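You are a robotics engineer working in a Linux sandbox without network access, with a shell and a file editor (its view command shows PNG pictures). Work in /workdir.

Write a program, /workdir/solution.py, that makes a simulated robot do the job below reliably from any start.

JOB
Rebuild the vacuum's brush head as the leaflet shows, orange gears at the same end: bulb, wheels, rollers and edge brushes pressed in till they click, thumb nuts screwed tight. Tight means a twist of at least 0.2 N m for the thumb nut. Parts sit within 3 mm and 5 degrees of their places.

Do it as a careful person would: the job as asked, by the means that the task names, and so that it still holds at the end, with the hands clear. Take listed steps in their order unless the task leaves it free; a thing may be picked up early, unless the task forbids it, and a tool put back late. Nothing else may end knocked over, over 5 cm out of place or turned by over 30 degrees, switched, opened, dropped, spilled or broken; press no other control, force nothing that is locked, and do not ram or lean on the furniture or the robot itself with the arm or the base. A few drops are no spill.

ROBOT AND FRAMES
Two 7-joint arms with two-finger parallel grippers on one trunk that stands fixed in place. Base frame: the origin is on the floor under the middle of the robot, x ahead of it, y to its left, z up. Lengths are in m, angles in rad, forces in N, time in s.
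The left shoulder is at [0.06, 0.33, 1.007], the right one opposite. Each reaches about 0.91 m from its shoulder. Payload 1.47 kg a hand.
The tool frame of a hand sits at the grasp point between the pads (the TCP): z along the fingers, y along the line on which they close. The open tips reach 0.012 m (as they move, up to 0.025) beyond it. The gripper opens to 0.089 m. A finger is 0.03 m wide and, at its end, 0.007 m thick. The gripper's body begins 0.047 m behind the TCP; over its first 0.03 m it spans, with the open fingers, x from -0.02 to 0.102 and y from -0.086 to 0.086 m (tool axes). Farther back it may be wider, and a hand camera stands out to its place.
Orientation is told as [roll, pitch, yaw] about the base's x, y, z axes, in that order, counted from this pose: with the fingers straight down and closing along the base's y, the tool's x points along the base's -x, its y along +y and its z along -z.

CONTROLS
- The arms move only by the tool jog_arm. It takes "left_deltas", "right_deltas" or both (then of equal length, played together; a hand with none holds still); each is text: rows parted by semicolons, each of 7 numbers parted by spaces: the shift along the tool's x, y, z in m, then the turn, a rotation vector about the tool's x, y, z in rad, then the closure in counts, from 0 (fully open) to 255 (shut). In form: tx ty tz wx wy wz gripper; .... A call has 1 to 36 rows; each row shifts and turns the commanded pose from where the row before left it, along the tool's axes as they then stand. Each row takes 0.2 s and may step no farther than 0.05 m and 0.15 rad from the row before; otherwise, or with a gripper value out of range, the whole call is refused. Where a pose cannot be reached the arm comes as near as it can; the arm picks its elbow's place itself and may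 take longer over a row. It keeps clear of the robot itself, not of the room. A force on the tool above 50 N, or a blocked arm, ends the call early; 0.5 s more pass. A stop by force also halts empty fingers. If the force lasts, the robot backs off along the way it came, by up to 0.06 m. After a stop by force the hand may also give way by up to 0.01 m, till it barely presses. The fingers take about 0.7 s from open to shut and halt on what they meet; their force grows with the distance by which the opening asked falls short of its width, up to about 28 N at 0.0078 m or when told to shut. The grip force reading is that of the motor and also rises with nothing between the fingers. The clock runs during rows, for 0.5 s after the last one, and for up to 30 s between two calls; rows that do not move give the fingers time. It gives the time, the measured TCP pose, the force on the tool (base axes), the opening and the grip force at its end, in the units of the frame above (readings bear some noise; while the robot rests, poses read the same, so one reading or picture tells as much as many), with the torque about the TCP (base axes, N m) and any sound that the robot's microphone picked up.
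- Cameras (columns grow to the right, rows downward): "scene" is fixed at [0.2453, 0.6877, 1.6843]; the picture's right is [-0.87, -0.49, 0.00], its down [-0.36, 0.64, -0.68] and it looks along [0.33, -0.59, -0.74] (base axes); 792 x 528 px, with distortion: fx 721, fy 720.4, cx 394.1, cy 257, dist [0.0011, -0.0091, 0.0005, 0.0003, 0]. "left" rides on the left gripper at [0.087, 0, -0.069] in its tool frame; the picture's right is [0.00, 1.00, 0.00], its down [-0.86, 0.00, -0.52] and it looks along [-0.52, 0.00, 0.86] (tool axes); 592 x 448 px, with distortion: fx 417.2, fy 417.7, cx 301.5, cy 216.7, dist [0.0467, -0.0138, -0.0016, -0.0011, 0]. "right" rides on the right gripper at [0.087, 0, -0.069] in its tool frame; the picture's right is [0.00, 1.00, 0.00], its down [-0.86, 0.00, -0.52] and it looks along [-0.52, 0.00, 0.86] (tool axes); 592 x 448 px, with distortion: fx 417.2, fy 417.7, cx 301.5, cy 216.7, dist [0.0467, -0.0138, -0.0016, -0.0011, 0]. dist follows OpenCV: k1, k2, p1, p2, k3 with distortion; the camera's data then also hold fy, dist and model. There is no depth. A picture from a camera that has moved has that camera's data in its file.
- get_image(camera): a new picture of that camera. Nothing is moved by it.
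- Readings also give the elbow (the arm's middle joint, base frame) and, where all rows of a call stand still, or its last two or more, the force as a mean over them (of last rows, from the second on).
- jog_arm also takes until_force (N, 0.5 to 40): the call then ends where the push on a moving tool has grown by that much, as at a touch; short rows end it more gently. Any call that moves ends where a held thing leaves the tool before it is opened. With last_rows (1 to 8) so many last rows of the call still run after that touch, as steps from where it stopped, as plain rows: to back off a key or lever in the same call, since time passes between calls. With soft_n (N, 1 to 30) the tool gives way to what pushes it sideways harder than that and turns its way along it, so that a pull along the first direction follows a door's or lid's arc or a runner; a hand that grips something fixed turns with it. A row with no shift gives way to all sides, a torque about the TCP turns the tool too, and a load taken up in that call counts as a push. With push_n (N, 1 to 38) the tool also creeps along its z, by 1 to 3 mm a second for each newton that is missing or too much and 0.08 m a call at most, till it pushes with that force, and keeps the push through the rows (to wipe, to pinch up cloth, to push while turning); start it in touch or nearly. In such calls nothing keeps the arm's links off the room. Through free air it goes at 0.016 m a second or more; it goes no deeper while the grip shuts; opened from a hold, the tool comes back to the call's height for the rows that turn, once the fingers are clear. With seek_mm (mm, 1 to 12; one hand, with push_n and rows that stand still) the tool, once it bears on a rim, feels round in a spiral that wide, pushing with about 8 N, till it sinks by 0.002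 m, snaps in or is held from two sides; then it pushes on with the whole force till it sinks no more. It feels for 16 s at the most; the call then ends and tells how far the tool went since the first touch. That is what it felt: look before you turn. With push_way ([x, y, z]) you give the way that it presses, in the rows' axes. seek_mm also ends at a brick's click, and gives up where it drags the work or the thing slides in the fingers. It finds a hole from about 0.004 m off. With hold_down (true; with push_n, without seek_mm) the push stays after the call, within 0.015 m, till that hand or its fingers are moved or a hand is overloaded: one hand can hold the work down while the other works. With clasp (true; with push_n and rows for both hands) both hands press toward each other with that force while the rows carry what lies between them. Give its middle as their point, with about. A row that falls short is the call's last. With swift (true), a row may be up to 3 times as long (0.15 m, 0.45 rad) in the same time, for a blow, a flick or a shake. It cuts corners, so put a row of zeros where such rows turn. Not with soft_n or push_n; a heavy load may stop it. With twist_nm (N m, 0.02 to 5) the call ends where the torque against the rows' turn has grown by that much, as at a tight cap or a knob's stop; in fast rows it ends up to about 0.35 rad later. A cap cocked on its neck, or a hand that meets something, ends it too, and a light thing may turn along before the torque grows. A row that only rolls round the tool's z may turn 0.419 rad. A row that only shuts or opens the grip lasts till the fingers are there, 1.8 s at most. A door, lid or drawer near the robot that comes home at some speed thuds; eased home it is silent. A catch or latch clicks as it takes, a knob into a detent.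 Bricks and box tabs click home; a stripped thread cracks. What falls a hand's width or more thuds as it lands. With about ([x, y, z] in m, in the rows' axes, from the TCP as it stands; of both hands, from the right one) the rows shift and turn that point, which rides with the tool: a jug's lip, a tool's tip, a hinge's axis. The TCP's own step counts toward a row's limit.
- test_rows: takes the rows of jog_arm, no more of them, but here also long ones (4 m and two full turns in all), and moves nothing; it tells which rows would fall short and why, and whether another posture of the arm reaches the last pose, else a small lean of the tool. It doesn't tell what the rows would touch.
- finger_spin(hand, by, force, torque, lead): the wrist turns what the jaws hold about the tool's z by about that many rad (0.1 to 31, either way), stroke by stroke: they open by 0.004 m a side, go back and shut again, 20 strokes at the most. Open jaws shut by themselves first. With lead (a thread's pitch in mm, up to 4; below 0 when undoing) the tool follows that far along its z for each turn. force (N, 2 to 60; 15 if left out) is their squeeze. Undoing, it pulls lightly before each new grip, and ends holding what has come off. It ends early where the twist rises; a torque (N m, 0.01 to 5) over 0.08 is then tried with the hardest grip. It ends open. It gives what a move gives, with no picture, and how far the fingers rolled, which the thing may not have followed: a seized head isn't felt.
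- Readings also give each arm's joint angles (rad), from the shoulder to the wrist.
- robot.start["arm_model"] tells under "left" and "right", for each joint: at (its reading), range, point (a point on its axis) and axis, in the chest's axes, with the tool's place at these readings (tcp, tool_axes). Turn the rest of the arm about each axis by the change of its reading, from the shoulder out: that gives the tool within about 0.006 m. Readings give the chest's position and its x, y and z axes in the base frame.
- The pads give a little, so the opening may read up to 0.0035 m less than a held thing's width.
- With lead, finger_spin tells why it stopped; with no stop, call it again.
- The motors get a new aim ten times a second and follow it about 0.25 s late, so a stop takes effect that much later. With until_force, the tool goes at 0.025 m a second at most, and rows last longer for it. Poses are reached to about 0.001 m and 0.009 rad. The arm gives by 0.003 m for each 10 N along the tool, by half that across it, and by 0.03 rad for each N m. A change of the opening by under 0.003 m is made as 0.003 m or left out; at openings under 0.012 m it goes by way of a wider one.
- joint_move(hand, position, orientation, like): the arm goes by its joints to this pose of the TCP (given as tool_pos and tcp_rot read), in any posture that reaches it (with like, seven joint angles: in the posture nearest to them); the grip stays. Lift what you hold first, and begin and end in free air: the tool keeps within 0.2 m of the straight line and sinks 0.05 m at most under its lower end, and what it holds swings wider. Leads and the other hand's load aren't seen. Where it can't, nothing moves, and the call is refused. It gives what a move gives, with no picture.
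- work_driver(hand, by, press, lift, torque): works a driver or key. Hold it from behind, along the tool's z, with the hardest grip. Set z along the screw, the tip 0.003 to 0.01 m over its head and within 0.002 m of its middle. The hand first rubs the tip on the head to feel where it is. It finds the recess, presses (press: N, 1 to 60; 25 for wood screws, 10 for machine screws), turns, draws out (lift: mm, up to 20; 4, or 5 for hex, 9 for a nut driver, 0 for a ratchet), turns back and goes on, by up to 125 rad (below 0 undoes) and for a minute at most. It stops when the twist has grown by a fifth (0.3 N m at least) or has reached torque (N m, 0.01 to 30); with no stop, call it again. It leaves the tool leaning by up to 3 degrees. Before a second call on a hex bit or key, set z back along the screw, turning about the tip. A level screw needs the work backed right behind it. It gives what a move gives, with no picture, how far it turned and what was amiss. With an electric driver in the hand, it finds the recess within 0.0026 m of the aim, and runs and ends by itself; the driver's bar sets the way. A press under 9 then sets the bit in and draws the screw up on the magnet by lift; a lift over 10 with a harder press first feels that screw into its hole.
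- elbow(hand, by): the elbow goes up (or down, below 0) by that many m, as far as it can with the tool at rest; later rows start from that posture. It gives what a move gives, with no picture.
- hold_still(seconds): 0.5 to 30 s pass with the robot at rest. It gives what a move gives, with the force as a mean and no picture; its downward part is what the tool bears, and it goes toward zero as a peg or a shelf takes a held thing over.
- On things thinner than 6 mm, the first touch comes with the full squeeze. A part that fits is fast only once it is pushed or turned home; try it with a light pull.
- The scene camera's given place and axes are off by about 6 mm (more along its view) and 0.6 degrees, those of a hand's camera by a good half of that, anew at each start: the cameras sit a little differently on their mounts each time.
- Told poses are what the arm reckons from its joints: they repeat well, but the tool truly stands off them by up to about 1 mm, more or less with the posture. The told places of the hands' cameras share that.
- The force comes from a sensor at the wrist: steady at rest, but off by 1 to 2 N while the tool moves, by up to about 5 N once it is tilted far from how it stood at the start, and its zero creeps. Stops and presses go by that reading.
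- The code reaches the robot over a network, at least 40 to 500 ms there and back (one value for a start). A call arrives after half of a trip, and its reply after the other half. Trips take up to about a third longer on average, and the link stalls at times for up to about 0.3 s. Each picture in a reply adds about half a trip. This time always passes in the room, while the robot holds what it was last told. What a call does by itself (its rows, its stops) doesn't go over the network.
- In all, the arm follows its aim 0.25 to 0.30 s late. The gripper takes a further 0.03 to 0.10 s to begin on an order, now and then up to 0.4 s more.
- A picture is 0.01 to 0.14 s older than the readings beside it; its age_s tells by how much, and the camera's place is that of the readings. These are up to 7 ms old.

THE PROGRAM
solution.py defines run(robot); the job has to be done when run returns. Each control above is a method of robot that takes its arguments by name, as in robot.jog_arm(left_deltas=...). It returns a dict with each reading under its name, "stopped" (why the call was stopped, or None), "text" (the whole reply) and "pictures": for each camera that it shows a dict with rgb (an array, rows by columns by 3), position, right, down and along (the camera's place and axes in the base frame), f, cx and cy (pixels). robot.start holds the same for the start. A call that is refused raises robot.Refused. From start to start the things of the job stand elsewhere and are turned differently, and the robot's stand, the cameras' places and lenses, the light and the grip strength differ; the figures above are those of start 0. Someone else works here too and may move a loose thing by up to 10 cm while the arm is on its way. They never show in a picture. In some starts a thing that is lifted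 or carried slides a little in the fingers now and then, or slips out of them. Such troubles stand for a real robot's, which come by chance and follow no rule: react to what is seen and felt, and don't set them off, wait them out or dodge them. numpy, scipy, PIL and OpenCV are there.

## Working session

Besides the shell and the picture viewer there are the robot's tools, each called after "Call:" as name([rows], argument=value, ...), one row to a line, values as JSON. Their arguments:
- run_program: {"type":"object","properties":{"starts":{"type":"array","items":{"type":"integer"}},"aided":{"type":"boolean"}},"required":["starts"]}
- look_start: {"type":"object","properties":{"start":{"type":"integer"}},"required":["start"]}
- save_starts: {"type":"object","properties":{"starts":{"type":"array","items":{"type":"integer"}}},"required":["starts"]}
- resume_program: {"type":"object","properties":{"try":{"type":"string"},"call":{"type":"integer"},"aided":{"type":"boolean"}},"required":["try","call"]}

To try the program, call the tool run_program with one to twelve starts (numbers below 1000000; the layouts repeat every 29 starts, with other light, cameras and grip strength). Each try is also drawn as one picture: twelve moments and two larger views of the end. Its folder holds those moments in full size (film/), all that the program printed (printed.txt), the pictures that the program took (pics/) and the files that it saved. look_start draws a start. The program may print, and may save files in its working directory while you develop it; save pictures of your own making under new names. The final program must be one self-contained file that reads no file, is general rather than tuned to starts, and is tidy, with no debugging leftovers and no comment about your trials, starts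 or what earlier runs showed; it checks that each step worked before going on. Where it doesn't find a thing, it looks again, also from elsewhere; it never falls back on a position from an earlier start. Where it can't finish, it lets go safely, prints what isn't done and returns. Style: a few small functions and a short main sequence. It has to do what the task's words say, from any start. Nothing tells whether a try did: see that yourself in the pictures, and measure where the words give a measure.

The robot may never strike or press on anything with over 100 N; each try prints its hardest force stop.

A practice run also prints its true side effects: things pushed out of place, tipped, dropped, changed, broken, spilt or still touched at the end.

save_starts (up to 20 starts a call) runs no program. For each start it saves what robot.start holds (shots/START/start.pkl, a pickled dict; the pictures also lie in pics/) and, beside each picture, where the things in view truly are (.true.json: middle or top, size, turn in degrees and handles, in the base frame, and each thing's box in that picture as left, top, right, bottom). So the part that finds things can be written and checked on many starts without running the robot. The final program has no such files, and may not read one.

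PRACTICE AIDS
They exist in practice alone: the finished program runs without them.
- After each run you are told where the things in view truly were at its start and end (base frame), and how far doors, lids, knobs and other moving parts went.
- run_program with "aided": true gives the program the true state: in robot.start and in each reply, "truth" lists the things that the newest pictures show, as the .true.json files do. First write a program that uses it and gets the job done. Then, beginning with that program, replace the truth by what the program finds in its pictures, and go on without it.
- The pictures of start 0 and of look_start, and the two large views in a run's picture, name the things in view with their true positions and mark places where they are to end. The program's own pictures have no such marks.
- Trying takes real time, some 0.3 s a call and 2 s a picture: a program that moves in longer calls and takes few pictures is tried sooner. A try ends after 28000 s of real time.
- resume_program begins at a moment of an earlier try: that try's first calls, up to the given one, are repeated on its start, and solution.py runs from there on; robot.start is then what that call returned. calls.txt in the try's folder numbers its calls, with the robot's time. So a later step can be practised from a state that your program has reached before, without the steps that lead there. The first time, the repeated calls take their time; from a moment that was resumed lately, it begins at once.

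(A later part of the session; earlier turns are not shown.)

```bash
cd /workdir && cat src/c_view.py src/d_arm.py
```

```text
# ---------------------------------------------------------------- pictures and model fitting

MOUNT = np.array([[0, -0.856, -0.517, 0.0867],       # a hand's camera in its tool frame
                  [1, 0, 0, 0],
                  [0, -0.517, 0.856, -0.0692],
                  [0, 0, 0, 1.0]])


def tip_reach(opening):
    """How far the finger tips stand beyond the TCP."""
    return np.interp(opening, [0, 0.02, 0.04, 0.06, 0.075, 0.089], [0.025, 0.0249, 0.0237, 0.0209, 0.0173, 0.012])


@functools.cache
def hand_shape(opening_mm, grown=0):
    """The fingers, the gripper with its camera and the wrist, in the tool frame."""
    inner, tip = opening_mm / 2 - grown, tip_reach(opening_mm * MM) / MM + grown
    sections = [(10, 7, 0, 3), (13, 7, 3, 6), (15.5, 7, 6, 38), (12, 14, 9.5, 38), (16, 17, 38, 80), (9, 30, 50, 58), (9, 50, 58, 80)]
    fingers = mirrored(lambda s: [solid for wide, thick, start, end in sections for solid in
                                  box(wide + grown, (s * inner, s * (inner + thick + 2 * grown)), (tip - end, tip - start))])
    body = box((-20, 50), 86, (-77, -47)) + box((50, 102), 50, (-95, -47)) + rod(Z, (-250, -77), 48)
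    return Shape(fingers) if grown else Shape(fingers + body, pitch=3)


class View:
    """A picture with its camera's lens and pose, and the hand that is in the way."""

    def __init__(self, picture, mount, tool, opening):
        self.focal = np.array([picture["f"], picture.get("fy", picture["f"])])
        self.centre = np.array([picture["cx"], picture["cy"]])
        self.dist = np.array(picture.get("dist", np.zeros(5)), float)
        self.mount, self.tool, self.fingers = mount, tool, hand_shape(round(opening / MM), grown=1)
        tones = np.log(cv2.GaussianBlur(picture["rgb"].astype(np.float32), (0, 0), 0.8) + 12)
        grey = tones.mean(2, keepdims=True)
        self.tones = np.dstack([grey, cv2.GaussianBlur(tones - grey, (0, 0), 0.7) * 1.3])
        dx, dy = (cv2.Sobel(self.tones, cv2.CV_32F, *order, scale=1 / 8) for order in ((1, 0), (0, 1)))
        strength = (dx * dx + dy * dy).sum(2, keepdims=True) + 0.04 ** 2
        self.grain = np.dstack([(dx * dx - dy * dy).sum(2), 2 * (dx * dy).sum(2)]) / strength

    @property
    def camera(self):
        return self.tool @ self.mount.local

    def pixels(self, points):
        x, y, z = carry(inv(self.camera), points).T
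        x, y = (np.array([x, y]) / np.maximum(z, 1e-3)).clip(-1.2, 1.2)
        (k1, k2, p1, p2, k3), r = self.dist, x * x + y * y
        radial = 1 + r * (k1 + r * (k2 + r * k3))
        return self.centre + self.focal * np.c_[x * radial + 2 * p1 * x * y + p2 * (r + 2 * x * x),
                                                y * radial + 2 * p2 * x * y + p1 * (r + 2 * y * y)]

    def pixel_size(self, point):
        return np.linalg.norm(point - self.camera[:3, 3], axis=-1) / self.focal[0]

    def outline(self, thing, scene, spacing=3, framed=True):
        """Points so many pixels apart on what is in sight of a thing's outline (in its own frame), with their normals in the picture."""
        pose = thing.pose
        lines = thing.shape.outline((inv(pose) @ self.camera)[:3, 3])
        lines = lines[np.arange(0, len(lines), max(spacing * self.pixel_size(pose[:3, 3]) / thing.shape.pitch, 1)).astype(int)]
        points = carry(pose, lines[:, :3])
        pixels = self.pixels(points)
        way = self.pixels(carry(pose, lines[:, :3] + lines[:, 3:] * MM)) - pixels
        keep = np.linalg.norm(way, axis=1) * self.pixel_size(points) > 0.3 * MM
        screens = [(other.shape, other.pose) for other in scene]
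        if framed:
            keep &= ((pixels > 4) & (pixels < np.array(self.tones.shape[1::-1]) - 5)).all(1)
            screens.append((self.fingers, self.tool))
        for shape, place in screens:
            back = inv(place)
            keep[keep] = ~shape.hides(carry(back, points[keep]), (back @ self.camera)[:3, 3])
        return lines[keep, :3], unit(way[keep, ::-1] * [1, -1])

    def nearest_edges(self, pixels, normals, reach):
        """The offset to the likeliest edge along each normal, and how clear that edge is (0 to 1)."""
        offsets = np.arange(-reach - 0.5, reach + 0.6, 0.5)

        def tones(out, aside):
            return sample(self.tones, (pixels + aside * normals[:, ::-1] * [1, -1])[:, None] + (offsets + out)[:, None] * normals[:, None])

        contrast = np.linalg.norm(sum(tones(0.7, aside) - tones(-0.7, aside) for aside in (-1.5, 0, 1.5)), axis=2) / 4.2
        before, middle, after = contrast[:, :-2], contrast[:, 1:-1], contrast[:, 2:]
        clear = (middle >= before) * (middle > after) * middle ** 2 / (middle ** 2 + 0.05 ** 2)
        best = np.arange(len(pixels)), (clear * np.exp(-(offsets[1:-1] / reach) ** 2)).argmax(1)
        bend = np.maximum(2 * middle - before - after, 1e-9)[best]
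        return offsets[1:-1][best[1]] + (0.25 * (after - before)[best] / bend).clip(-0.5, 0.5), clear[best]


def sample(image, pixels):
    return cv2.remap(image, pixels.astype(np.float32), None, cv2.INTER_LINEAR)


def doubled(normals):
    """Directions at twice the angle, so that opposite ones are alike; a view's grain is told in this way."""
    return np.c_[normals[:, 0] ** 2 - normals[:, 1] ** 2, 2 * normals[:, 0] * normals[:, 1]]


def traces(views, shown, scene, **options):
    found = [(view, thing, *view.outline(thing, scene, **options)) for view in views for thing in shown]
    return [trace for trace in found if len(trace[2])]


def support(views, shown, scene):
    """How well the pictures' edges bear out the outlines of these things: near 0 by chance, 1 at best."""
    votes = [(sample(view.grain, view.pixels(carry(thing.pose, points))[None])[0] * doubled(normals)).sum(1)
             for view, thing, points, normals in traces(views, shown, scene)]
    return sum(v.sum() for v in votes) / (sum(map(len, votes)) + 5)


def fit(views, shown, scene, free, reaches=(4, 3, 2.5, 2, 2)):
    """Move the free frames till the shown things' outlines lie on the pictures' edges.

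    free tells for each frame how far it may be off (in mm and degrees, along the axes of what it rides on).
    """
    stiffness = np.concatenate([np.array(slack) * np.repeat([MM, np.pi / 180], 3) + 1e-6 for slack in free.values()]) ** -2
    moved, outlines = np.zeros(len(stiffness)), traces(views, shown, scene)
    for reach in reaches:
        normal_matrix, pull = np.diag(stiffness), -stiffness * moved
        for view, thing, points, normals in outlines:
            points, camera = carry(thing.pose, points), view.camera
            offsets, clear = view.nearest_edges(view.pixels(points), normals, reach)
            local = carry(inv(camera), points)
            push = np.c_[normals, -(normals * local[:, :2]).sum(1) / local[:, 2]] * view.focal[0] / local[:, 2:] @ camera[:3, :3].T
            slopes = []
            for frame in free:
                sign, axes, pose = (-1, view.tool, camera) if frame is view.mount else (thing.rides_on(frame), frame.ground, frame.pose)
                slopes += [sign * push @ axes[:3, :3], sign * np.cross(points - pose[:3, 3], push) @ axes[:3, :3]]
            slopes, weights = np.hstack(slopes), 0.3 * clear / (1 + (offsets / (0.35 * reach)) ** 2) ** 2
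            normal_matrix += slopes.T @ (slopes * weights[:, None])
            pull += slopes.T @ (weights * offsets)
        step = np.linalg.solve(normal_matrix, pull)
        moved += step
        for frame, part in zip(free, step.reshape(-1, 6)):
            frame.local = nudge(frame.local, part)


def search(views, frame, shown, span, sweep, cell, axis=Z, count=1):
    """The likeliest local poses of a frame that may have slid by span in the plane across axis, and turned by sweep."""
    start, axes = frame.local, np.roll(frame.ground[:3, :3], 2 - axis, 1)
    origin = frame.pose[:3, 3]
    radius = max(np.linalg.norm(thing.pose[:3, 3] - origin) + thing.shape.radius for thing in shown)
    slide, rim = int(span / cell + 0.99), int(radius / cell) + 1
    plane = (np.mgrid[:2 * (slide + rim) + 1, :2 * (slide + rim) + 1].transpose(1, 2, 0) - slide - rim) * cell @ axes[:, :2].T + origin
    grains = {view: cv2.GaussianBlur(view.grain, (0, 0), max(0.5 * cell / view.pixel_size(origin), 0.5)) for view in views}
    angles = np.linspace(-sweep, sweep, 2 * int(sweep * radius / cell / 1.5 + 0.99) + 1)
    scores, layers = np.zeros((len(angles), 2 * slide + 1, 2 * slide + 1), np.float32), {}
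    for score, angle in zip(scores, angles):
        frame.local = nudge(start, np.eye(6)[3 + axis] * angle)
        total = 10
        for view in views:
            outlines = traces([view], shown, shown, spacing=radius / 14 / view.pixel_size(origin), framed=span < 0.03)
            for _, thing, points, normals in outlines:
                cells = np.rint((carry(thing.pose, points) - origin) @ axes / cell).astype(int) + [rim, rim, 0]
                total += len(cells)
                for (i, j, k), way in zip(cells, doubled(normals).astype(np.float32)):
                    if (view, k) not in layers:
                        pixels = view.pixels((plane + k * cell * axes[:, 2]).reshape(-1, 3)).reshape(*plane.shape[:2], 2)
                        layers[view, k] = sample(grains[view], pixels).transpose(2, 0, 1).copy()
                    window = layers[view, k][:, i:i + 2 * slide + 1, j:j + 2 * slide + 1]
                    score += window[0] * way[0] + window[1] * way[1]
        score /= total
    frame.local = start
    peaks = np.argwhere(scores == ndimage.maximum_filter(scores, 7))
    peaks = peaks[np.argsort(-scores[tuple(peaks.T)])[:count]]
    return [nudge(start, np.r_[np.roll([(i - slide) * cell, (j - slide) * cell, 0], axis - 2), np.eye(3)[axis] * angles[a]])
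            for a, i, j in peaks]


# ---------------------------------------------------------------- arms

HOVER = TABLE + 0.145        # at this height of the TCP, a held part clears everything on the table


def hand_pose(point, yaw, lean=(0, 0)):
    """A hand turned by yaw (at pi its camera is on the far side), then leant by a level rotation vector."""
    return shift(*point) @ turn(*lean) @ turn(z=yaw) @ DOWN


def lean_of(pose):
    axis = np.cross([0, 0, -1.0], pose[:3, 2])
    return unit(axis)[:2] * np.arctan2(np.linalg.norm(axis), -pose[2, 2])


class Arm(Frame):
    """One arm with its gripper and camera; as a frame, it is the measured tool pose."""

    def __init__(self, robot, side):
        super().__init__()
        self.robot, self.side, self.sign = robot, side, 1 if side == "left" else -1
        model, chest = robot.start["arm_model"][side], np.array(robot.start["chest position"])
        self.zero, self.limits = np.array(model["at"]), np.array(model["range"])
        self.pivots, self.axes = np.array(model["point"]) + chest, unit(np.array(model["axis"], float))
        self.zero_tool = shift(*(chest + model["tcp"])) @ turn(*Rotation.from_matrix(np.array(model["tool_axes"]).T).as_rotvec())
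        self.shoulder = chest + [0.06, self.sign * 0.33, 0]
        self.mount = Frame(local=MOUNT)
        self.home = hand_pose([0.42, self.sign * 0.42, TABLE + 0.23], np.pi)
        self.closure = self.clicks = 0
        self.note(robot.start)
        self.aim = self.pose

    def note(self, reply):
        self.reply = reply
        self.clicks += "snap" in reply.get("heard", "")
        self.local = shift(*self.read("tool_pos")) @ turn(*Rotation.from_euler("xyz", self.read("tcp_rot")).as_rotvec()) @ DOWN

    def read(self, name):
        return self.reply[f"{self.side}_{name}"]

    def holds(self, width):
        return max(width - 0.005, 0.001) < self.read("gripper_width") < width + 0.004

    def bearing(self, pose):
        return np.arctan2(*(pose[:3, 3] - self.shoulder)[1::-1])

    def heading(self, pose):
        """The hand's yaw, counted so that the wrist's stop is never crossed between two headings."""
        yaw = yaw_of(turn(*-lean_of(pose)) @ pose @ DOWN)
        return self.bearing(pose) + (yaw - self.bearing(pose)) % (2 * np.pi)

    def posture(self, pose):
        """The joint angles for a pose with the elbow up, or None where it is not within easy reach."""
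        bearing = self.bearing(pose)
        angles = np.array([-self.sign * bearing, 0.6, 0, 1.5, 0, 0.9, self.sign * (self.heading(pose) - bearing - np.pi)])
        for _ in range(20):
            link, axes, pivots = np.eye(4), [], []
            for axis, pivot, angle in zip(self.axes, self.pivots, angles - self.zero):
                axes.append(link[:3, :3] @ axis)
                pivots.append(carry(link, pivot))
                link = link @ shift(*pivot) @ turn(*axis * angle) @ shift(*-pivot)
            tool = link @ self.zero_tool
            miss = np.r_[(pose - tool)[:3, 3], steps(pose @ inv(tool))[3:], -angles[2]]
            if np.abs(miss).max() < 1e-3:
                within = (angles > self.limits[:, 0] + 0.1).all() and (angles < self.limits[:, 1] - 0.1).all()
                return angles if within and angles[3] > 0.62 and abs(angles[6]) < 2.8 else None
            slopes = np.vstack([np.cross(axes, tool[:3, 3] - pivots).T, np.transpose(axes), np.eye(7)[2]])
            step = np.linalg.solve(slopes.T @ slopes + 1e-4 * np.eye(7), slopes.T @ miss)
            angles += step / max(1, 2 * np.abs(step).max())
        return None

    def reaches(self, *poses):
        return all(self.posture(pose) is not None for pose in poses)

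    def settle(self, pose):
        """Go through free air to a pose, taking the elbow-up posture."""
        self.note(self.robot.joint_move(hand=self.side, position=pose[:3, 3].tolist(), like=self.posture(pose).tolist(),
                                        orientation=Rotation.from_matrix((pose @ DOWN)[:3, :3]).as_euler("xyz").tolist()))
        self.aim = pose

    def between(self, start, goal, pace):
        a, b = (np.r_[pose[:3, 3], self.heading(pose), lean_of(pose)] for pose in (start, goal))
        size = max(np.linalg.norm((b - a)[:3]) / pace, (abs(b[3] - a[3]) + np.linalg.norm((b - a)[4:])) / 0.14)
        return [hand_pose(c[:3], c[3], c[4:]) for c in np.linspace(a, b, int(size + 1.999))[1:]]

    def jog(self, path, **options):
        rows = ";".join(" ".join(f"{x:.6f}" for x in steps(inv(a) @ b)) + f" {self.closure}" for a, b in zip(path, path[1:]))
        self.note(self.robot.jog_arm(**{f"{self.side}_deltas": rows}, **options))
        self.aim = self.pose
        return not self.reply["stopped"] and not any("out of reach" in key for key in self.reply)

    def move(self, *goals, pace=0.045, opening=None, **options):
        """Go through these poses; tells whether the last one was reached without a stop."""
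        if opening is not None:
            self.closure = round(255 * np.clip(1 - opening / 0.089, 0, 1))
        path = [self.aim]
        for goal in goals:
            path += self.between(path[-1], goal, pace)
        path += path * (len(path) == 1)
        if not all(self.jog(path[first:first + 37], **options) for first in range(0, len(path) - 1, 36)):
            return False
        if (apart(path[-1], self.pose) < [0.002, 0.02]).all():      # so small a miss is mostly chance
            self.aim = nudge(path[-1], 0.35 * np.r_[(self.pose - path[-1])[:3, 3], steps(self.pose @ inv(path[-1]))[3:]])
        return True

    def push(self, newtons, *path, **options):
        """Bear down with that force, on the way through these poses and for a moment at the last."""
        path = [self.pose, *path]
        self.jog(path + path[-1:] * 4, push_n=newtons, push_way=(self.pose[:3, :3].T @ [0, 0, -1]).tolist(), **options)

    def ease(self):
        """Take the strain out of the arm after a push."""
        self.push(2, soft_n=1)

    def rise(self, by, pace=0.045):
        return self.move(raised(self.pose, by), pace=pace)

    def travel(self, goal, opening=None):
        """Go up, across and down to a pose."""
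        free = self.move(*[raised(pose, max(HOVER - pose[2, 3], 0)) for pose in (self.pose, goal)], goal, opening=opening)
        if free and apart(self.pose, goal)[0] > 0.003:
            self.move(goal)
        if apart(self.pose, goal)[0] > 0.01:
            raise Trouble(f"the {self.side} arm was stopped on its way: {self.reply['stopped']}")

    def park(self):
        if apart(self.aim, self.home)[0] > 0.01:
            self.travel(self.home)
            if abs(self.read("joint angles")[2]) > 0.25:
                self.settle(self.home)

    def look(self):
        picture = self.robot.get_image(camera=self.side)["pictures"][self.side]
        return View(picture, self.mount, self.pose, self.read("gripper_width"))
```

```bash
cd /workdir && cat src/e_bench.py src/f_drag.py
```

```text
# ---------------------------------------------------------------- finding things

STANDING = (3, 3, 1, 0.15, 0.15, 2)      # how far a fit may move a thing that stands on something flat


def levelled(local, height):
    return shift(*local[:2, 3], height) @ turn(z=yaw_of(local))


def ground_of(frame):
    """The shell, tray or loose thing that a frame rides on."""
    while frame.base.base is not None:
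        frame = frame.base
    return frame


def viewpoint(target, distance, yaw, lean=(0, 0)):
    """The hand pose from which the camera has the target in the free part of its picture."""
    pose = hand_pose([0, 0, 0], yaw, lean)
    return shift(*target - carry(pose @ MOUNT, unit(np.array([0, -0.1, 1])) * distance)) @ pose


class Bench:
    """The arms, and what is known of the things on the table."""

    def __init__(self, robot):
        self.arms = Arm(robot, "left"), Arm(robot, "right")
        self.table = Frame(local=shift(z=TABLE))
        self.shell = Thing("shell", SHELL, self.table)
        self.trays = Thing("drive tray", DRIVE_TRAY, self.table), Thing("sole tray", SOLE_TRAY, self.table)
        self.parts = parts_in_order(self.shell, *self.trays)
        self.plate = next(part for part in self.parts if part.name == "sole plate")
        self.known, self.edge = [], None

    def fixtures(self, thing):
        """A thing with the parts that are held fast on it."""
        fast = [part for part in self.parts if not part.loose and thing in (part.base, part.base.base) and part is not thing]
        return [thing] + [each for part in fast for each in self.fixtures(part)]

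    def others(self, thing):
        return [other for other in self.known if not other.rides_on(thing)]

    def free_arms(self):
        return [arm for arm in self.arms if not any(part.base is arm for part in self.parts)]

    def take_turn(self, arm):
        """Get the other arm out of the way of this one."""
        for other in self.arms:
            if other is not arm:
                other.park()

    def match(self, views, thing, starts, span, sweep):
        """Put a thing where it best fits the pictures, from these local poses; tell the support."""
        shown, others = self.fixtures(thing), self.others(thing)
        scene = others + shown + [part for part in self.known if part.rides_on(thing) and part not in shown]
        cell, results = np.clip(min(span, thing.shape.radius) / 25, 0.0015, 0.006), [(0, thing.local)]
        for start in starts:
            thing.local = start
            for thing.local in search(views, thing, shown, span, sweep, cell, count=1 if span < 0.03 else 6):
                if cell > 0.003:
                    thing.local = search(views, thing, shown, 1.4 * cell, 0.06, 0.002)[0]
                fit(views, shown, scene, {thing: STANDING})
                if all(other.shape.distance(carry(inv(other.pose), [thing.pose[:3, 3]])) > 0.004
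                       for other in others if isinstance(other, Part) and thing in self.parts):
                    results.append((support(views, shown, scene), thing.local))
        score, thing.local = max(results, key=lambda result: result[0])
        return score

    def floor_at(self, thing, point):
        """What a thing over a point would lie on, and how far above that one's origin."""
        floors = [(self.table, 0)]
        if thing in self.parts:
            floors += [(tray, 0.0123 if thing is self.plate else 0.004) for tray in self.trays] + [(self.shell, 0.0042), (self.plate, 0.003)]
        return [(base, height) for base, height in floors if base is self.table or base is not thing and base in self.known
                and (np.abs(carry(inv(base.pose), point)) < base.shape.skin.max(0))[:2].all()][-1]

    def spot(self, view, thing, point, span):
        """Search one picture round a point for a thing, lying or standing in any turn; tell the support."""
        before = thing.pose, thing.base
        for _ in range(2):
            thing.base, floor = self.floor_at(thing, point)
            x, y, _ = carry(inv(thing.ground), point)
            rests = [shift(x, y, floor - carry(rest, thing.shape.skin)[:, 2].min()) @ rest for rest in thing.rests]
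            score = self.match([view], thing, rests, span, 0 if thing.name == "thumb nut" else np.pi)
            point, span = thing.pose[:3, 3], 0.015
            if score > thing.sure and self.floor_at(thing, point) == (thing.base, floor):
                thing.put(min((thing.pose @ at(yaw=yaw) for yaw in thing.turns), key=lambda pose: apart(pose, before[0])[1]), thing.base)
                return True
        thing.put(*before)
        return False

    def overview(self, arm, y):
        self.take_turn(arm)
        arm.travel(hand_pose([0.62, y, TABLE + 0.43], np.pi, (0, -0.58)), opening=0.089)
        return arm.look()

    def find(self, thing, views=()):
        """Search the whole table for a thing: in the given overviews, then in new ones."""
        last = thing.pose[1, 3]
        stands = sorted([(arm, arm.sign * y) for arm in self.free_arms() for y in (0.05, 0.25, 0.45)], key=lambda stand: abs(stand[1] - last))
        for view in itertools.chain(views, (self.overview(*stand) for stand in stands)):
            if self.spot(view, thing, [0.68, view.camera[1, 3], TABLE], 0.25):
                self.known = [other for other in self.known if other not in self.fixtures(thing)] + self.fixtures(thing)
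                return
        raise Trouble(f"the {thing.name} is nowhere to be seen")

    def follow(self, view, thing):
        """Correct a standing thing's pose from a picture that should show it; tell whether it did."""
        before = thing.local
        if (self.match([view], thing, [levelled(before, 0)], 0.012, 0.06) > 0.35
                or self.match([view], thing, [levelled(before, 0)], 0.13, np.pi) > thing.sure):
            return True
        thing.local = before
        return False

    def sees(self, view, part):
        """Whether a picture shows a part in the holder or seat that it should be in."""
        fit([view], [part], self.known, {part: (1, 1, 0.5, 2, 2, 2)})
        return support([view], [part], self.known) > 0.33

    def locate(self, view, part):
        """Correct a resting part's pose from a picture that should show it, or else search for it."""
        ground = ground_of(part)
        if ground is not part and not self.follow(view, ground):
            self.find(ground)
        elif part.loose or not self.sees(view, part):
            part.loose = True
            if not any(self.spot(view, part, part.pose[:3, 3], span) for span in (0.015, 0.12)):
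                self.find(part)

    def front_edge(self, view):
        """Where the table ends towards the robot: the first sharp, straight change of tone in front of the trays."""
        x, y, _ = view.camera[:3, 3]
        xs = np.arange(min(tray.pose[0, 3] for tray in self.trays) - 0.17, x - 0.25, -0.002)
        strips = [view.pixels([(x, y + aside, TABLE) for aside in np.linspace(-0.15, 0.15, 31)]) for x in xs]
        tones = sample(view.tones, np.array(strips))
        change = np.median(np.linalg.norm(tones[3:] - tones[:-3], axis=2), axis=1)
        return xs[(change > 0.6 * change.max()).argmax() + 2]

    def survey(self):
        """Find everything, and learn how the cameras sit."""
        for arm in self.arms:
            arm.settle(arm.home)
        left, right = [[self.overview(arm, arm.sign * y) for y in (0.33, 0.05)] for arm in self.arms]
        self.find(self.shell, [left[1], right[1]])
        for arm in self.arms[::-1]:
            if not self.calibrate(arm):
                self.find(self.shell)
                self.calibrate(arm)
        self.find(self.trays[0], left + right)
        self.find(self.trays[1], right + left)
        for part in self.parts:
            if part.loose:
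                self.find(part, right)
        self.edge = np.mean([self.front_edge(view) for view in (left[1], right[1])])

    def calibrate(self, arm):
        """Learn how the camera sits on the hand, from looks at the shell with the hand turned and leant."""
        self.take_turn(arm)
        shell, views, bearing = self.shell, [], arm.bearing(self.shell.pose)
        for swing, least in (-1.7, 0), (-0.85, 0.4), (0, 0), (0.85, 0.4), (1.7, 0):
            poses = [viewpoint(carry(shell.pose, [0, 0, 0.02]), 0.25, bearing + np.pi + swing, lean * np.array([np.sin(bearing), -np.cos(bearing)]))
                     for lean in np.arange(least, 1, 0.1)]
            arm.travel(next(pose for pose in poses if arm.reaches(pose)), opening=0.089)
            views.append(arm.look())

        def matched(view):
            return self.match([view], shell, [levelled(shell.local, 0)], 0.018, 0.06)

        def merit(mount):
            arm.mount.local = mount
            return matched(views[1]) + matched(views[3])

        arm.mount.local = max((MOUNT @ at(z=out) for out in range(-12, 13, 4)), key=merit)
        for _ in range(2):
            places = [shell.pose[:3, 3] for view in views if matched(view) is not None]
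            errors = np.vstack([np.c_[np.eye(3), view.tool[:3, :3]] for view in views] + [np.eye(6)[2]])
            place, offset = np.linalg.lstsq(errors, np.r_[np.concatenate(places), TABLE], rcond=None)[0].reshape(2, 3)
            arm.mount.local = shift(*-offset) @ arm.mount.local
            shell.local = levelled(shift(*place) @ turn(z=yaw_of(shell.local)), 0)
            fit(views, [shell], self.known, {shell: (5, 5, 1, 0.1, 0.1, 3), arm.mount: (5, 5, 5, 1, 1, 1)}, (5, 4, 3, 2.5, 2, 2, 2))
        return min(support([view], [shell], self.known) for view in views) > 0.47

    def clearance(self, pose, opening, things):
        """How near a hand in that pose comes to the table or to these things."""
        shape = hand_shape(round(opening / MM))
        return min(gap(shape, pose, things), carry(pose, shape.skin)[:, 2].min() - TABLE)


# ---------------------------------------------------------------- sliding the shell and the trays within reach

FACING = -np.pi / 2          # the yaw at which the shell and the trays are worked on


def hold_of(grip, flip=0, tilt=0):
    """The hand's pose in the frame of the part that it grips."""
    return at(*grip.spot, grip.yaw + flip) @ turn(y=np.radians(tilt)) @ shift(z=grip.tips * MM + tip_reach(grip.width * MM)) @ DOWN


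def handles(bench, thing):
    """Grasps on a thing's walls, in its own frame."""
    x, y = np.array([0.1385, 0.0935] if thing is bench.shell else thing.shape.skin.max(0)[:2] - 0.0015)
    tips = 0.03 if thing is bench.shell else 0.0055
    spots = [(s * x, along * y, 90) for s in (-1, 1) for along in (-0.72, -0.3, 0.2, 0.6)]
    spots += [(along * x, s * y, 0) for s in (-1, 1) for along in (-0.7, -0.35, 0, 0.35, 0.7)]
    grasps = [shift(x, y, tips + tip_reach(0)) @ at(yaw=yaw + flip) @ DOWN for x, y, yaw in spots for flip in (0, 180)]
    if bench.plate.base is thing is bench.shell:
        return [bench.plate.local @ hold_of(bench.plate.grips[0], flip) for flip in (0, 180)]
    return [grasp for grasp in grasps if thing.shape.distance(carry(grasp, [[0, 0, tip_reach(0) - 0.001]])) < 0]


def route(start, *goals):
    """Poses on the table in short steps from start through the goals."""
    poses = [start]
    for goal in goals:
        last = poses[-1]
        way, angle = (goal - last)[:3, 3], wrap(yaw_of(goal) - yaw_of(last))
        count = int(max(np.linalg.norm(way) / 0.03, abs(angle) / 0.25)) + 1
        poses += [nudge(last, np.r_[way, 0, 0, angle] * k / count) for k in range(1, count + 1)]
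    return poses


def best_pull(bench, thing, poses):
    """The arm and handle that take a thing farthest along these poses, and how many of them."""
    pulls = []
    for handle in handles(bench, thing):
        room = bench.clearance(thing.pose @ handle, 0.018, [other for other in bench.known if other is not thing])
        if room > 0.001 and bench.clearance(raised(thing.pose @ handle, 0.003), 0.018, [thing]) > 0.003:
            for arm in bench.free_arms():
                count = len(list(itertools.takewhile(lambda pose: arm.reaches(pose @ handle), poses)))
                if count > 1 and arm.reaches(raised(poses[0] @ handle, 0.11), raised(poses[count - 1] @ handle, 0.11)):
                    lever = abs(np.cross(poses[0][:3, :3] @ handle[:3, 3], unit((poses[count - 1] - poses[0])[:3, 3]))[2])
                    effort = lever + np.linalg.norm((poses[0] @ handle)[:3, 3] - arm.shoulder) + 0.02 * abs(arm.posture(poses[0] @ handle)[6])
                    pulls.append((count - effort, arm, handle, count))
    if not pulls:
        raise Trouble(f"no hand can get hold of the {thing.name}")
    return max(pulls, key=lambda pull: pull[0])[1:]


def slide(bench, thing, goal, via=None):
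    """Slide the shell or a tray over the table to a pose, holding it by a wall, in as many pulls as it takes."""
    for _ in range(7):
        distance, angle = apart(thing.pose, goal)
        if distance < 0.012 and angle < 0.09:
            return
        start = levelled(thing.pose, TABLE)
        poses = route(start, *([via(start)] if via else []), goal)
        arm, handle, count = best_pull(bench, thing, poses)
        bench.take_turn(arm)
        arm.travel(raised(start @ handle, 0.11), opening=0.06)
        if not bench.follow(arm.look(), thing):
            bench.find(thing)
        elif apart(thing.pose, start)[0] < 0.025:
            grasp = levelled(thing.pose, TABLE) @ handle
            arm.move(raised(grasp, 0.06), raised(grasp, 0.035), opening=0.018)
            if arm.move(grasp, until_force=5):
                arm.move(opening=0)
                arm.move(*[pose @ handle for pose in poses[1:count]], pace=0.016)
                thing.put(arm.pose @ inv(handle), bench.table)
                arm.move(opening=0.018)
            arm.travel(raised(arm.aim, 0.11))
            arm.move(opening=0.06)
            if not bench.follow(arm.look(), thing):
                bench.find(thing)
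    raise Trouble(f"the {thing.name} would not slide into place")


def facing(x, y):
    return shift(x, y, TABLE) @ turn(z=FACING)


def bring_trays(bench):
    """Slide the trays within reach, and apart to make room for the shell."""
    (drive, sole), plate = bench.trays, bench.plate
    slide(bench, drive, facing(0.63, max(drive.pose[1, 3], 0.365)))
    slide(bench, sole, facing(min(sole.pose[0, 3], 0.735 - plate.local[1, 3]), min(sole.pose[1, 3], -0.385)))


def bring_shell(bench, inset, y):
    """Slide the shell to the table's front."""
    goal = facing(bench.edge + inset, y)

    def room_to_turn(start):
        if apart(start, goal)[1] < 0.5:
            return start
        return shift(min(start[0, 3], bench.edge + 0.14), np.clip(start[1, 3], -0.04, 0.04), TABLE) @ turn(z=yaw_of(start))

    slide(bench, bench.shell, goal, room_to_turn)
```

```bash
cd /workdir && cat src/g_parts.py
```

```text
# ---------------------------------------------------------------- planning a part's move

LOOK = 0.075                 # how far over a grasp or a seat the hand stops to look

# The hand's pose in the part's frame, the part's pose in the site's, and the openings to take it and to let it go.
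Plan = namedtuple("Plan", "arm grip grasp site placed openings")


def best_stance(bench, arm, part, site, hold, width):
    """Of the turns that leave a part the same, the best for a hand that holds it at a site: cost, turn and opening."""
    stances, outward = [], (site.pose - ground_of(site).pose)[:3, 3] * [1, 1, 0]
    for yaw in part.turns:
        hand = site.pose @ at(yaw=yaw) @ hold
        angles = arm.posture(hand) if hand[2, 2] < -0.4 else None
        if angles is not None and arm.reaches(raised(hand, max(LOOK, HOVER - hand[2, 3]))):
            for margin in 0.008, 0.004, 0.0025:
                room = bench.clearance(hand, width + 2 * margin, bench.others(part))
                if room > 0.001:
                    cramp = 200 * (0.004 - min(room, margin, 0.004)) - 10 * margin
                    strain = 0.05 * abs(angles[6]) + max(0.9 - angles[3], 0) + 3 * max(0.6 - angles[5], 0)
                    stances.append((cramp + strain + 1.5 * outward @ hand[:3, 0], at(yaw=yaw), width + 2 * margin))
                    if room >= 0.004:
                        break
    return min(stances, key=lambda stance: stance[0], default=None)


def plan_move(bench, part, sites, tilts):
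    """The arm and the grasp that take a part from where it is to one of the sites, if there is any."""
    plans = []
    for rank, tilt in enumerate(tilts):
        for arm, grip, flip in itertools.product(bench.arms, part.grips, [0] if 180 in part.turns else [0, 180]):
            hold = hold_of(grip, flip, tilt)
            take = best_stance(bench, arm, part, part, hold, grip.width * MM)
            for site in sites if take else []:
                give = best_stance(bench, arm, part, site, hold, grip.width * MM)
                if give:
                    cost = take[0] + give[0] + 0.4 * rank + 0.3 * part.grips.index(grip)
                    plans.append((cost, Plan(arm, grip, take[1] @ hold, site, give[1] @ inv(take[1]), (take[2], give[2]))))
        if any(cost < 0.4 * rank + 1 for cost, _ in plans):
            break
    return min(plans, key=lambda plan: plan[0], default=(0, None))[1]


def spare_sites(bench, part, attitude, yaws):
    """Free places on the sole tray where a part may be set down in that attitude."""
    height = 0.004 - carry(attitude, part.shape.skin)[:, 2].min()
    spots = [Frame(bench.trays[1], at(x, -15, height / MM)) for x in (-35, 35)]
    parts = [other for other in bench.others(part) if other in bench.parts]
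    return [Frame(spot.base, spot.local @ at(yaw=yaw) @ attitude)
            for spot in spots if gap(part.shape, spot.pose, parts) > 0.015 for yaw in yaws]


def next_move(bench, part):
    """Take a part to its seat; if it lies on its side, stand it up first, or else lay it where that can be done."""
    if part.pose[2, 2] > 0.7:
        plan = plan_move(bench, part, [part.seat], (0, 10, -10, 20, -20, 30, 40))
    else:
        plan = (plan_move(bench, part, spare_sites(bench, part, turn(y=-0.26), range(0, 360, 45)), (70, -35))
                or plan_move(bench, part, spare_sites(bench, part, turn(y=-np.pi / 2), (0, 180)), (90, -90, -70)))
    if not plan:
        raise Trouble(f"no hand can take the {part.name} to its place")
    return plan


# ---------------------------------------------------------------- picking and placing

def approach(bench, part):
    """Plan a part's move and bring the hand over it, till a picture from there shows it where it was expected."""
    for _ in range(5):
        plan, expected = next_move(bench, part), part.pose
        over = raised(expected @ plan.grasp, LOOK)
        bench.take_turn(plan.arm)
        plan.arm.travel(over, opening=0.06)
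        bench.locate(plan.arm.look(), part)
        if (apart(part.pose, expected) < [0.006, 0.15]).all() and apart(plan.arm.pose, over)[0] < 0.01:
            return plan
    raise Trouble(f"the {part.name} is never where it was last seen")


def pick(bench, part):
    plan = approach(bench, part)
    arm, grasp, ideal = plan.arm, part.pose @ plan.grasp, inv(plan.grasp)
    arm.move(raised(grasp, 0.035), opening=plan.openings[0])
    if not arm.move(grasp, until_force=5) and apart(arm.pose, grasp)[0] > 0.003:
        raise Trouble(f"the fingers met something on their way to the {part.name}")
    arm.move(opening=0)
    if not arm.holds(plan.grip.width * MM):
        raise Trouble(f"the fingers did not get hold of the {part.name}")
    part.base, part.local = arm, shift(*(inv(arm.pose) @ part.pose - ideal)[:3, 3] * [1, 0, 1]) @ ideal
    arm.rise(0.025, pace=0.006)
    return plan


def held_pose(part, plan, lift=0):
    """Where the hand has to be for the part in it to be that far over its site."""
    return raised(plan.site.pose @ plan.placed @ inv(part.local), lift)


def height_of(part, plan):
    return (part.pose - plan.site.pose)[2, 3]


def check_hold(bench, view, part, plan):
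    """Make sure that a part is still in the fingers, and notice if it has slid there."""
    if not plan.arm.holds(plan.grip.width * MM):
        raise Trouble(f"the {part.name} slipped out of the fingers")
    results = [(support([view], [part], bench.known) + 0.15, part.local)]
    for part.local in [part.local] + search([view], part, [part], 0.012, 0.2, 0.001, Y, count=3):
        fit([view], [part], bench.known, {part: (1.5, 0.3, 2, 1, 3, 0.7)})
        results.append((support([view], [part], bench.known), part.local))
    part.local = max(results, key=lambda result: result[0])[1]


def line_up(bench, part, plan):
    """Bring a held part just over its site, by sight."""
    arm, ground = plan.arm, ground_of(plan.site)
    for _ in range(4):
        over = held_pose(part, plan, LOOK)
        if not arm.reaches(over):
            raise Trouble(f"the place for the {part.name} is out of reach")
        bench.take_turn(arm)
        arm.travel(over)
        view = arm.look()
        check_hold(bench, view, part, plan)
        if not bench.follow(view, ground):
            bench.find(ground)
        elif apart(over, held_pose(part, plan, LOOK))[0] < 0.015:
            break
    entry = next(lift for lift in np.arange(0, 1, 0.002) if gap(part.shape, raised(plan.site.pose, lift), bench.others(part)) > 0.003)
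    arm.move(held_pose(part, plan, entry + 0.004))
    fit([arm.look()], bench.fixtures(ground), bench.known, {ground: (1, 1, 0.3, 0.1, 0.1, 0.4)})
    arm.move(held_pose(part, plan, entry))


def lower(part, plan):
    """Lower a held part straight down till it bears; tell how far over its site it stays."""
    plan.arm.move(raised(plan.arm.aim, -height_of(part, plan) - 0.005), pace=0.002, until_force=4)
    return height_of(part, plan)


def rub(part, plan, reach):
    """Rub a held part lightly round on what it bears on, so that it drops into an opening nearby."""
    start, swing = plan.arm.pose, 0.7 * reach / max(part.shape.radius, 0.05)
    plan.arm.push(4, *[nudge(start, size * np.array([reach * np.cos(0.8 * k), reach * np.sin(0.8 * k), 0, 0, 0, swing * np.sin(0.5 * k)]))
                       for k, size in enumerate(np.r_[np.linspace(0.4, 1, 23), 0])])
    plan.arm.ease()


def insert(bench, part, plan):
    """Get a held part down into its seat."""
    arm, clicks = plan.arm, plan.arm.clicks
    bottom = 0.0105 if part.name == "thumb nut" else 0
    line_up(bench, part, plan)
    for reach, tolerance in (0, 0.003), (0.002, 0.003), (0.003, 0.003), (0.004, 0.0055):
        if reach:
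            rub(part, plan, reach)
        if lower(part, plan) < bottom + tolerance or arm.clicks > clicks:
            return
    raise Trouble(f"the {part.name} would not go into its seat")


def let_go(part, plan):
    part.put(plan.site.pose @ plan.placed, plan.site.base)
    part.loose = plan.site is not part.seat
    plan.arm.move(opening=plan.openings[1])
    plan.arm.rise(0.026, pace=0.005)


def press(part, plan):
    """Press on a part with the shut fingers, harder and harder, till it clicks."""
    arm, clicks = plan.arm, plan.arm.clicks
    over = raised(part.pose @ plan.grasp, 0.026)
    arm.move(over, opening=0)
    arm.move(raised(over, -0.03), pace=0.003, until_force=4)
    for newtons in 15, 24, 32, 38, 42, 45, 47, 48, 48:
        if newtons <= 38:
            arm.push(newtons, shift(*(over - arm.pose)[:2, 3], 0) @ arm.pose, soft_n=1)
        else:
            arm.rise(min(np.linalg.norm(arm.read("wrist_force")) - newtons, 0) / 1800, pace=0.001)
        if arm.clicks > clicks:
            break
    arm.ease()
    arm.move(raised(over, 0.01), pace=0.01)


def screw(part, plan):
    """Run a nut down its stud till it is tight."""
    arm, rolled = plan.arm, 0
    for _ in range(5):
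        arm.note(arm.robot.finger_spin(hand=arm.side, by=31, force=25, torque=0.3, lead=1.0))
        arm.aim, rolled = arm.pose, rolled + arm.reply.get("fingers rolled", 0)
        if arm.reply["stopped"]:
            break
    return "torque asked" in (arm.reply["stopped"] or "")


def inspect(bench, part, plan):
    """Whether a part is seen to sit in its seat, looked at from aside."""
    arm = plan.arm
    views = [nudge(raised(part.pose @ plan.grasp, LOOK), np.eye(6)[5] * swing) for swing in (0.7, -0.7, 0)]
    arm.travel(next(pose for pose in views if arm.reaches(pose)), opening=0.06)
    view = arm.look()
    if not bench.follow(view, bench.shell):
        bench.find(bench.shell)
        return inspect(bench, part, plan)
    return bench.sees(view, part)


def install(bench, part):
    """Take a part to its seat and make it fast there."""
    while True:
        plan = pick(bench, part)
        if plan.site is part.seat:
            break
        line_up(bench, part, plan)
        lower(part, plan)
        let_go(part, plan)
        part.local = levelled(part.local, part.local[2, 3]) if part.pose[2, 2] > 0.7 else part.local
    clicks = plan.arm.clicks
    insert(bench, part, plan)
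    if part.name == "thumb nut":
        screw(part, plan)
    let_go(part, plan)
    for _ in range(2 * part.clicks):
        if plan.arm.clicks == clicks:
            press(part, plan)
    inspect(bench, part, plan)
```

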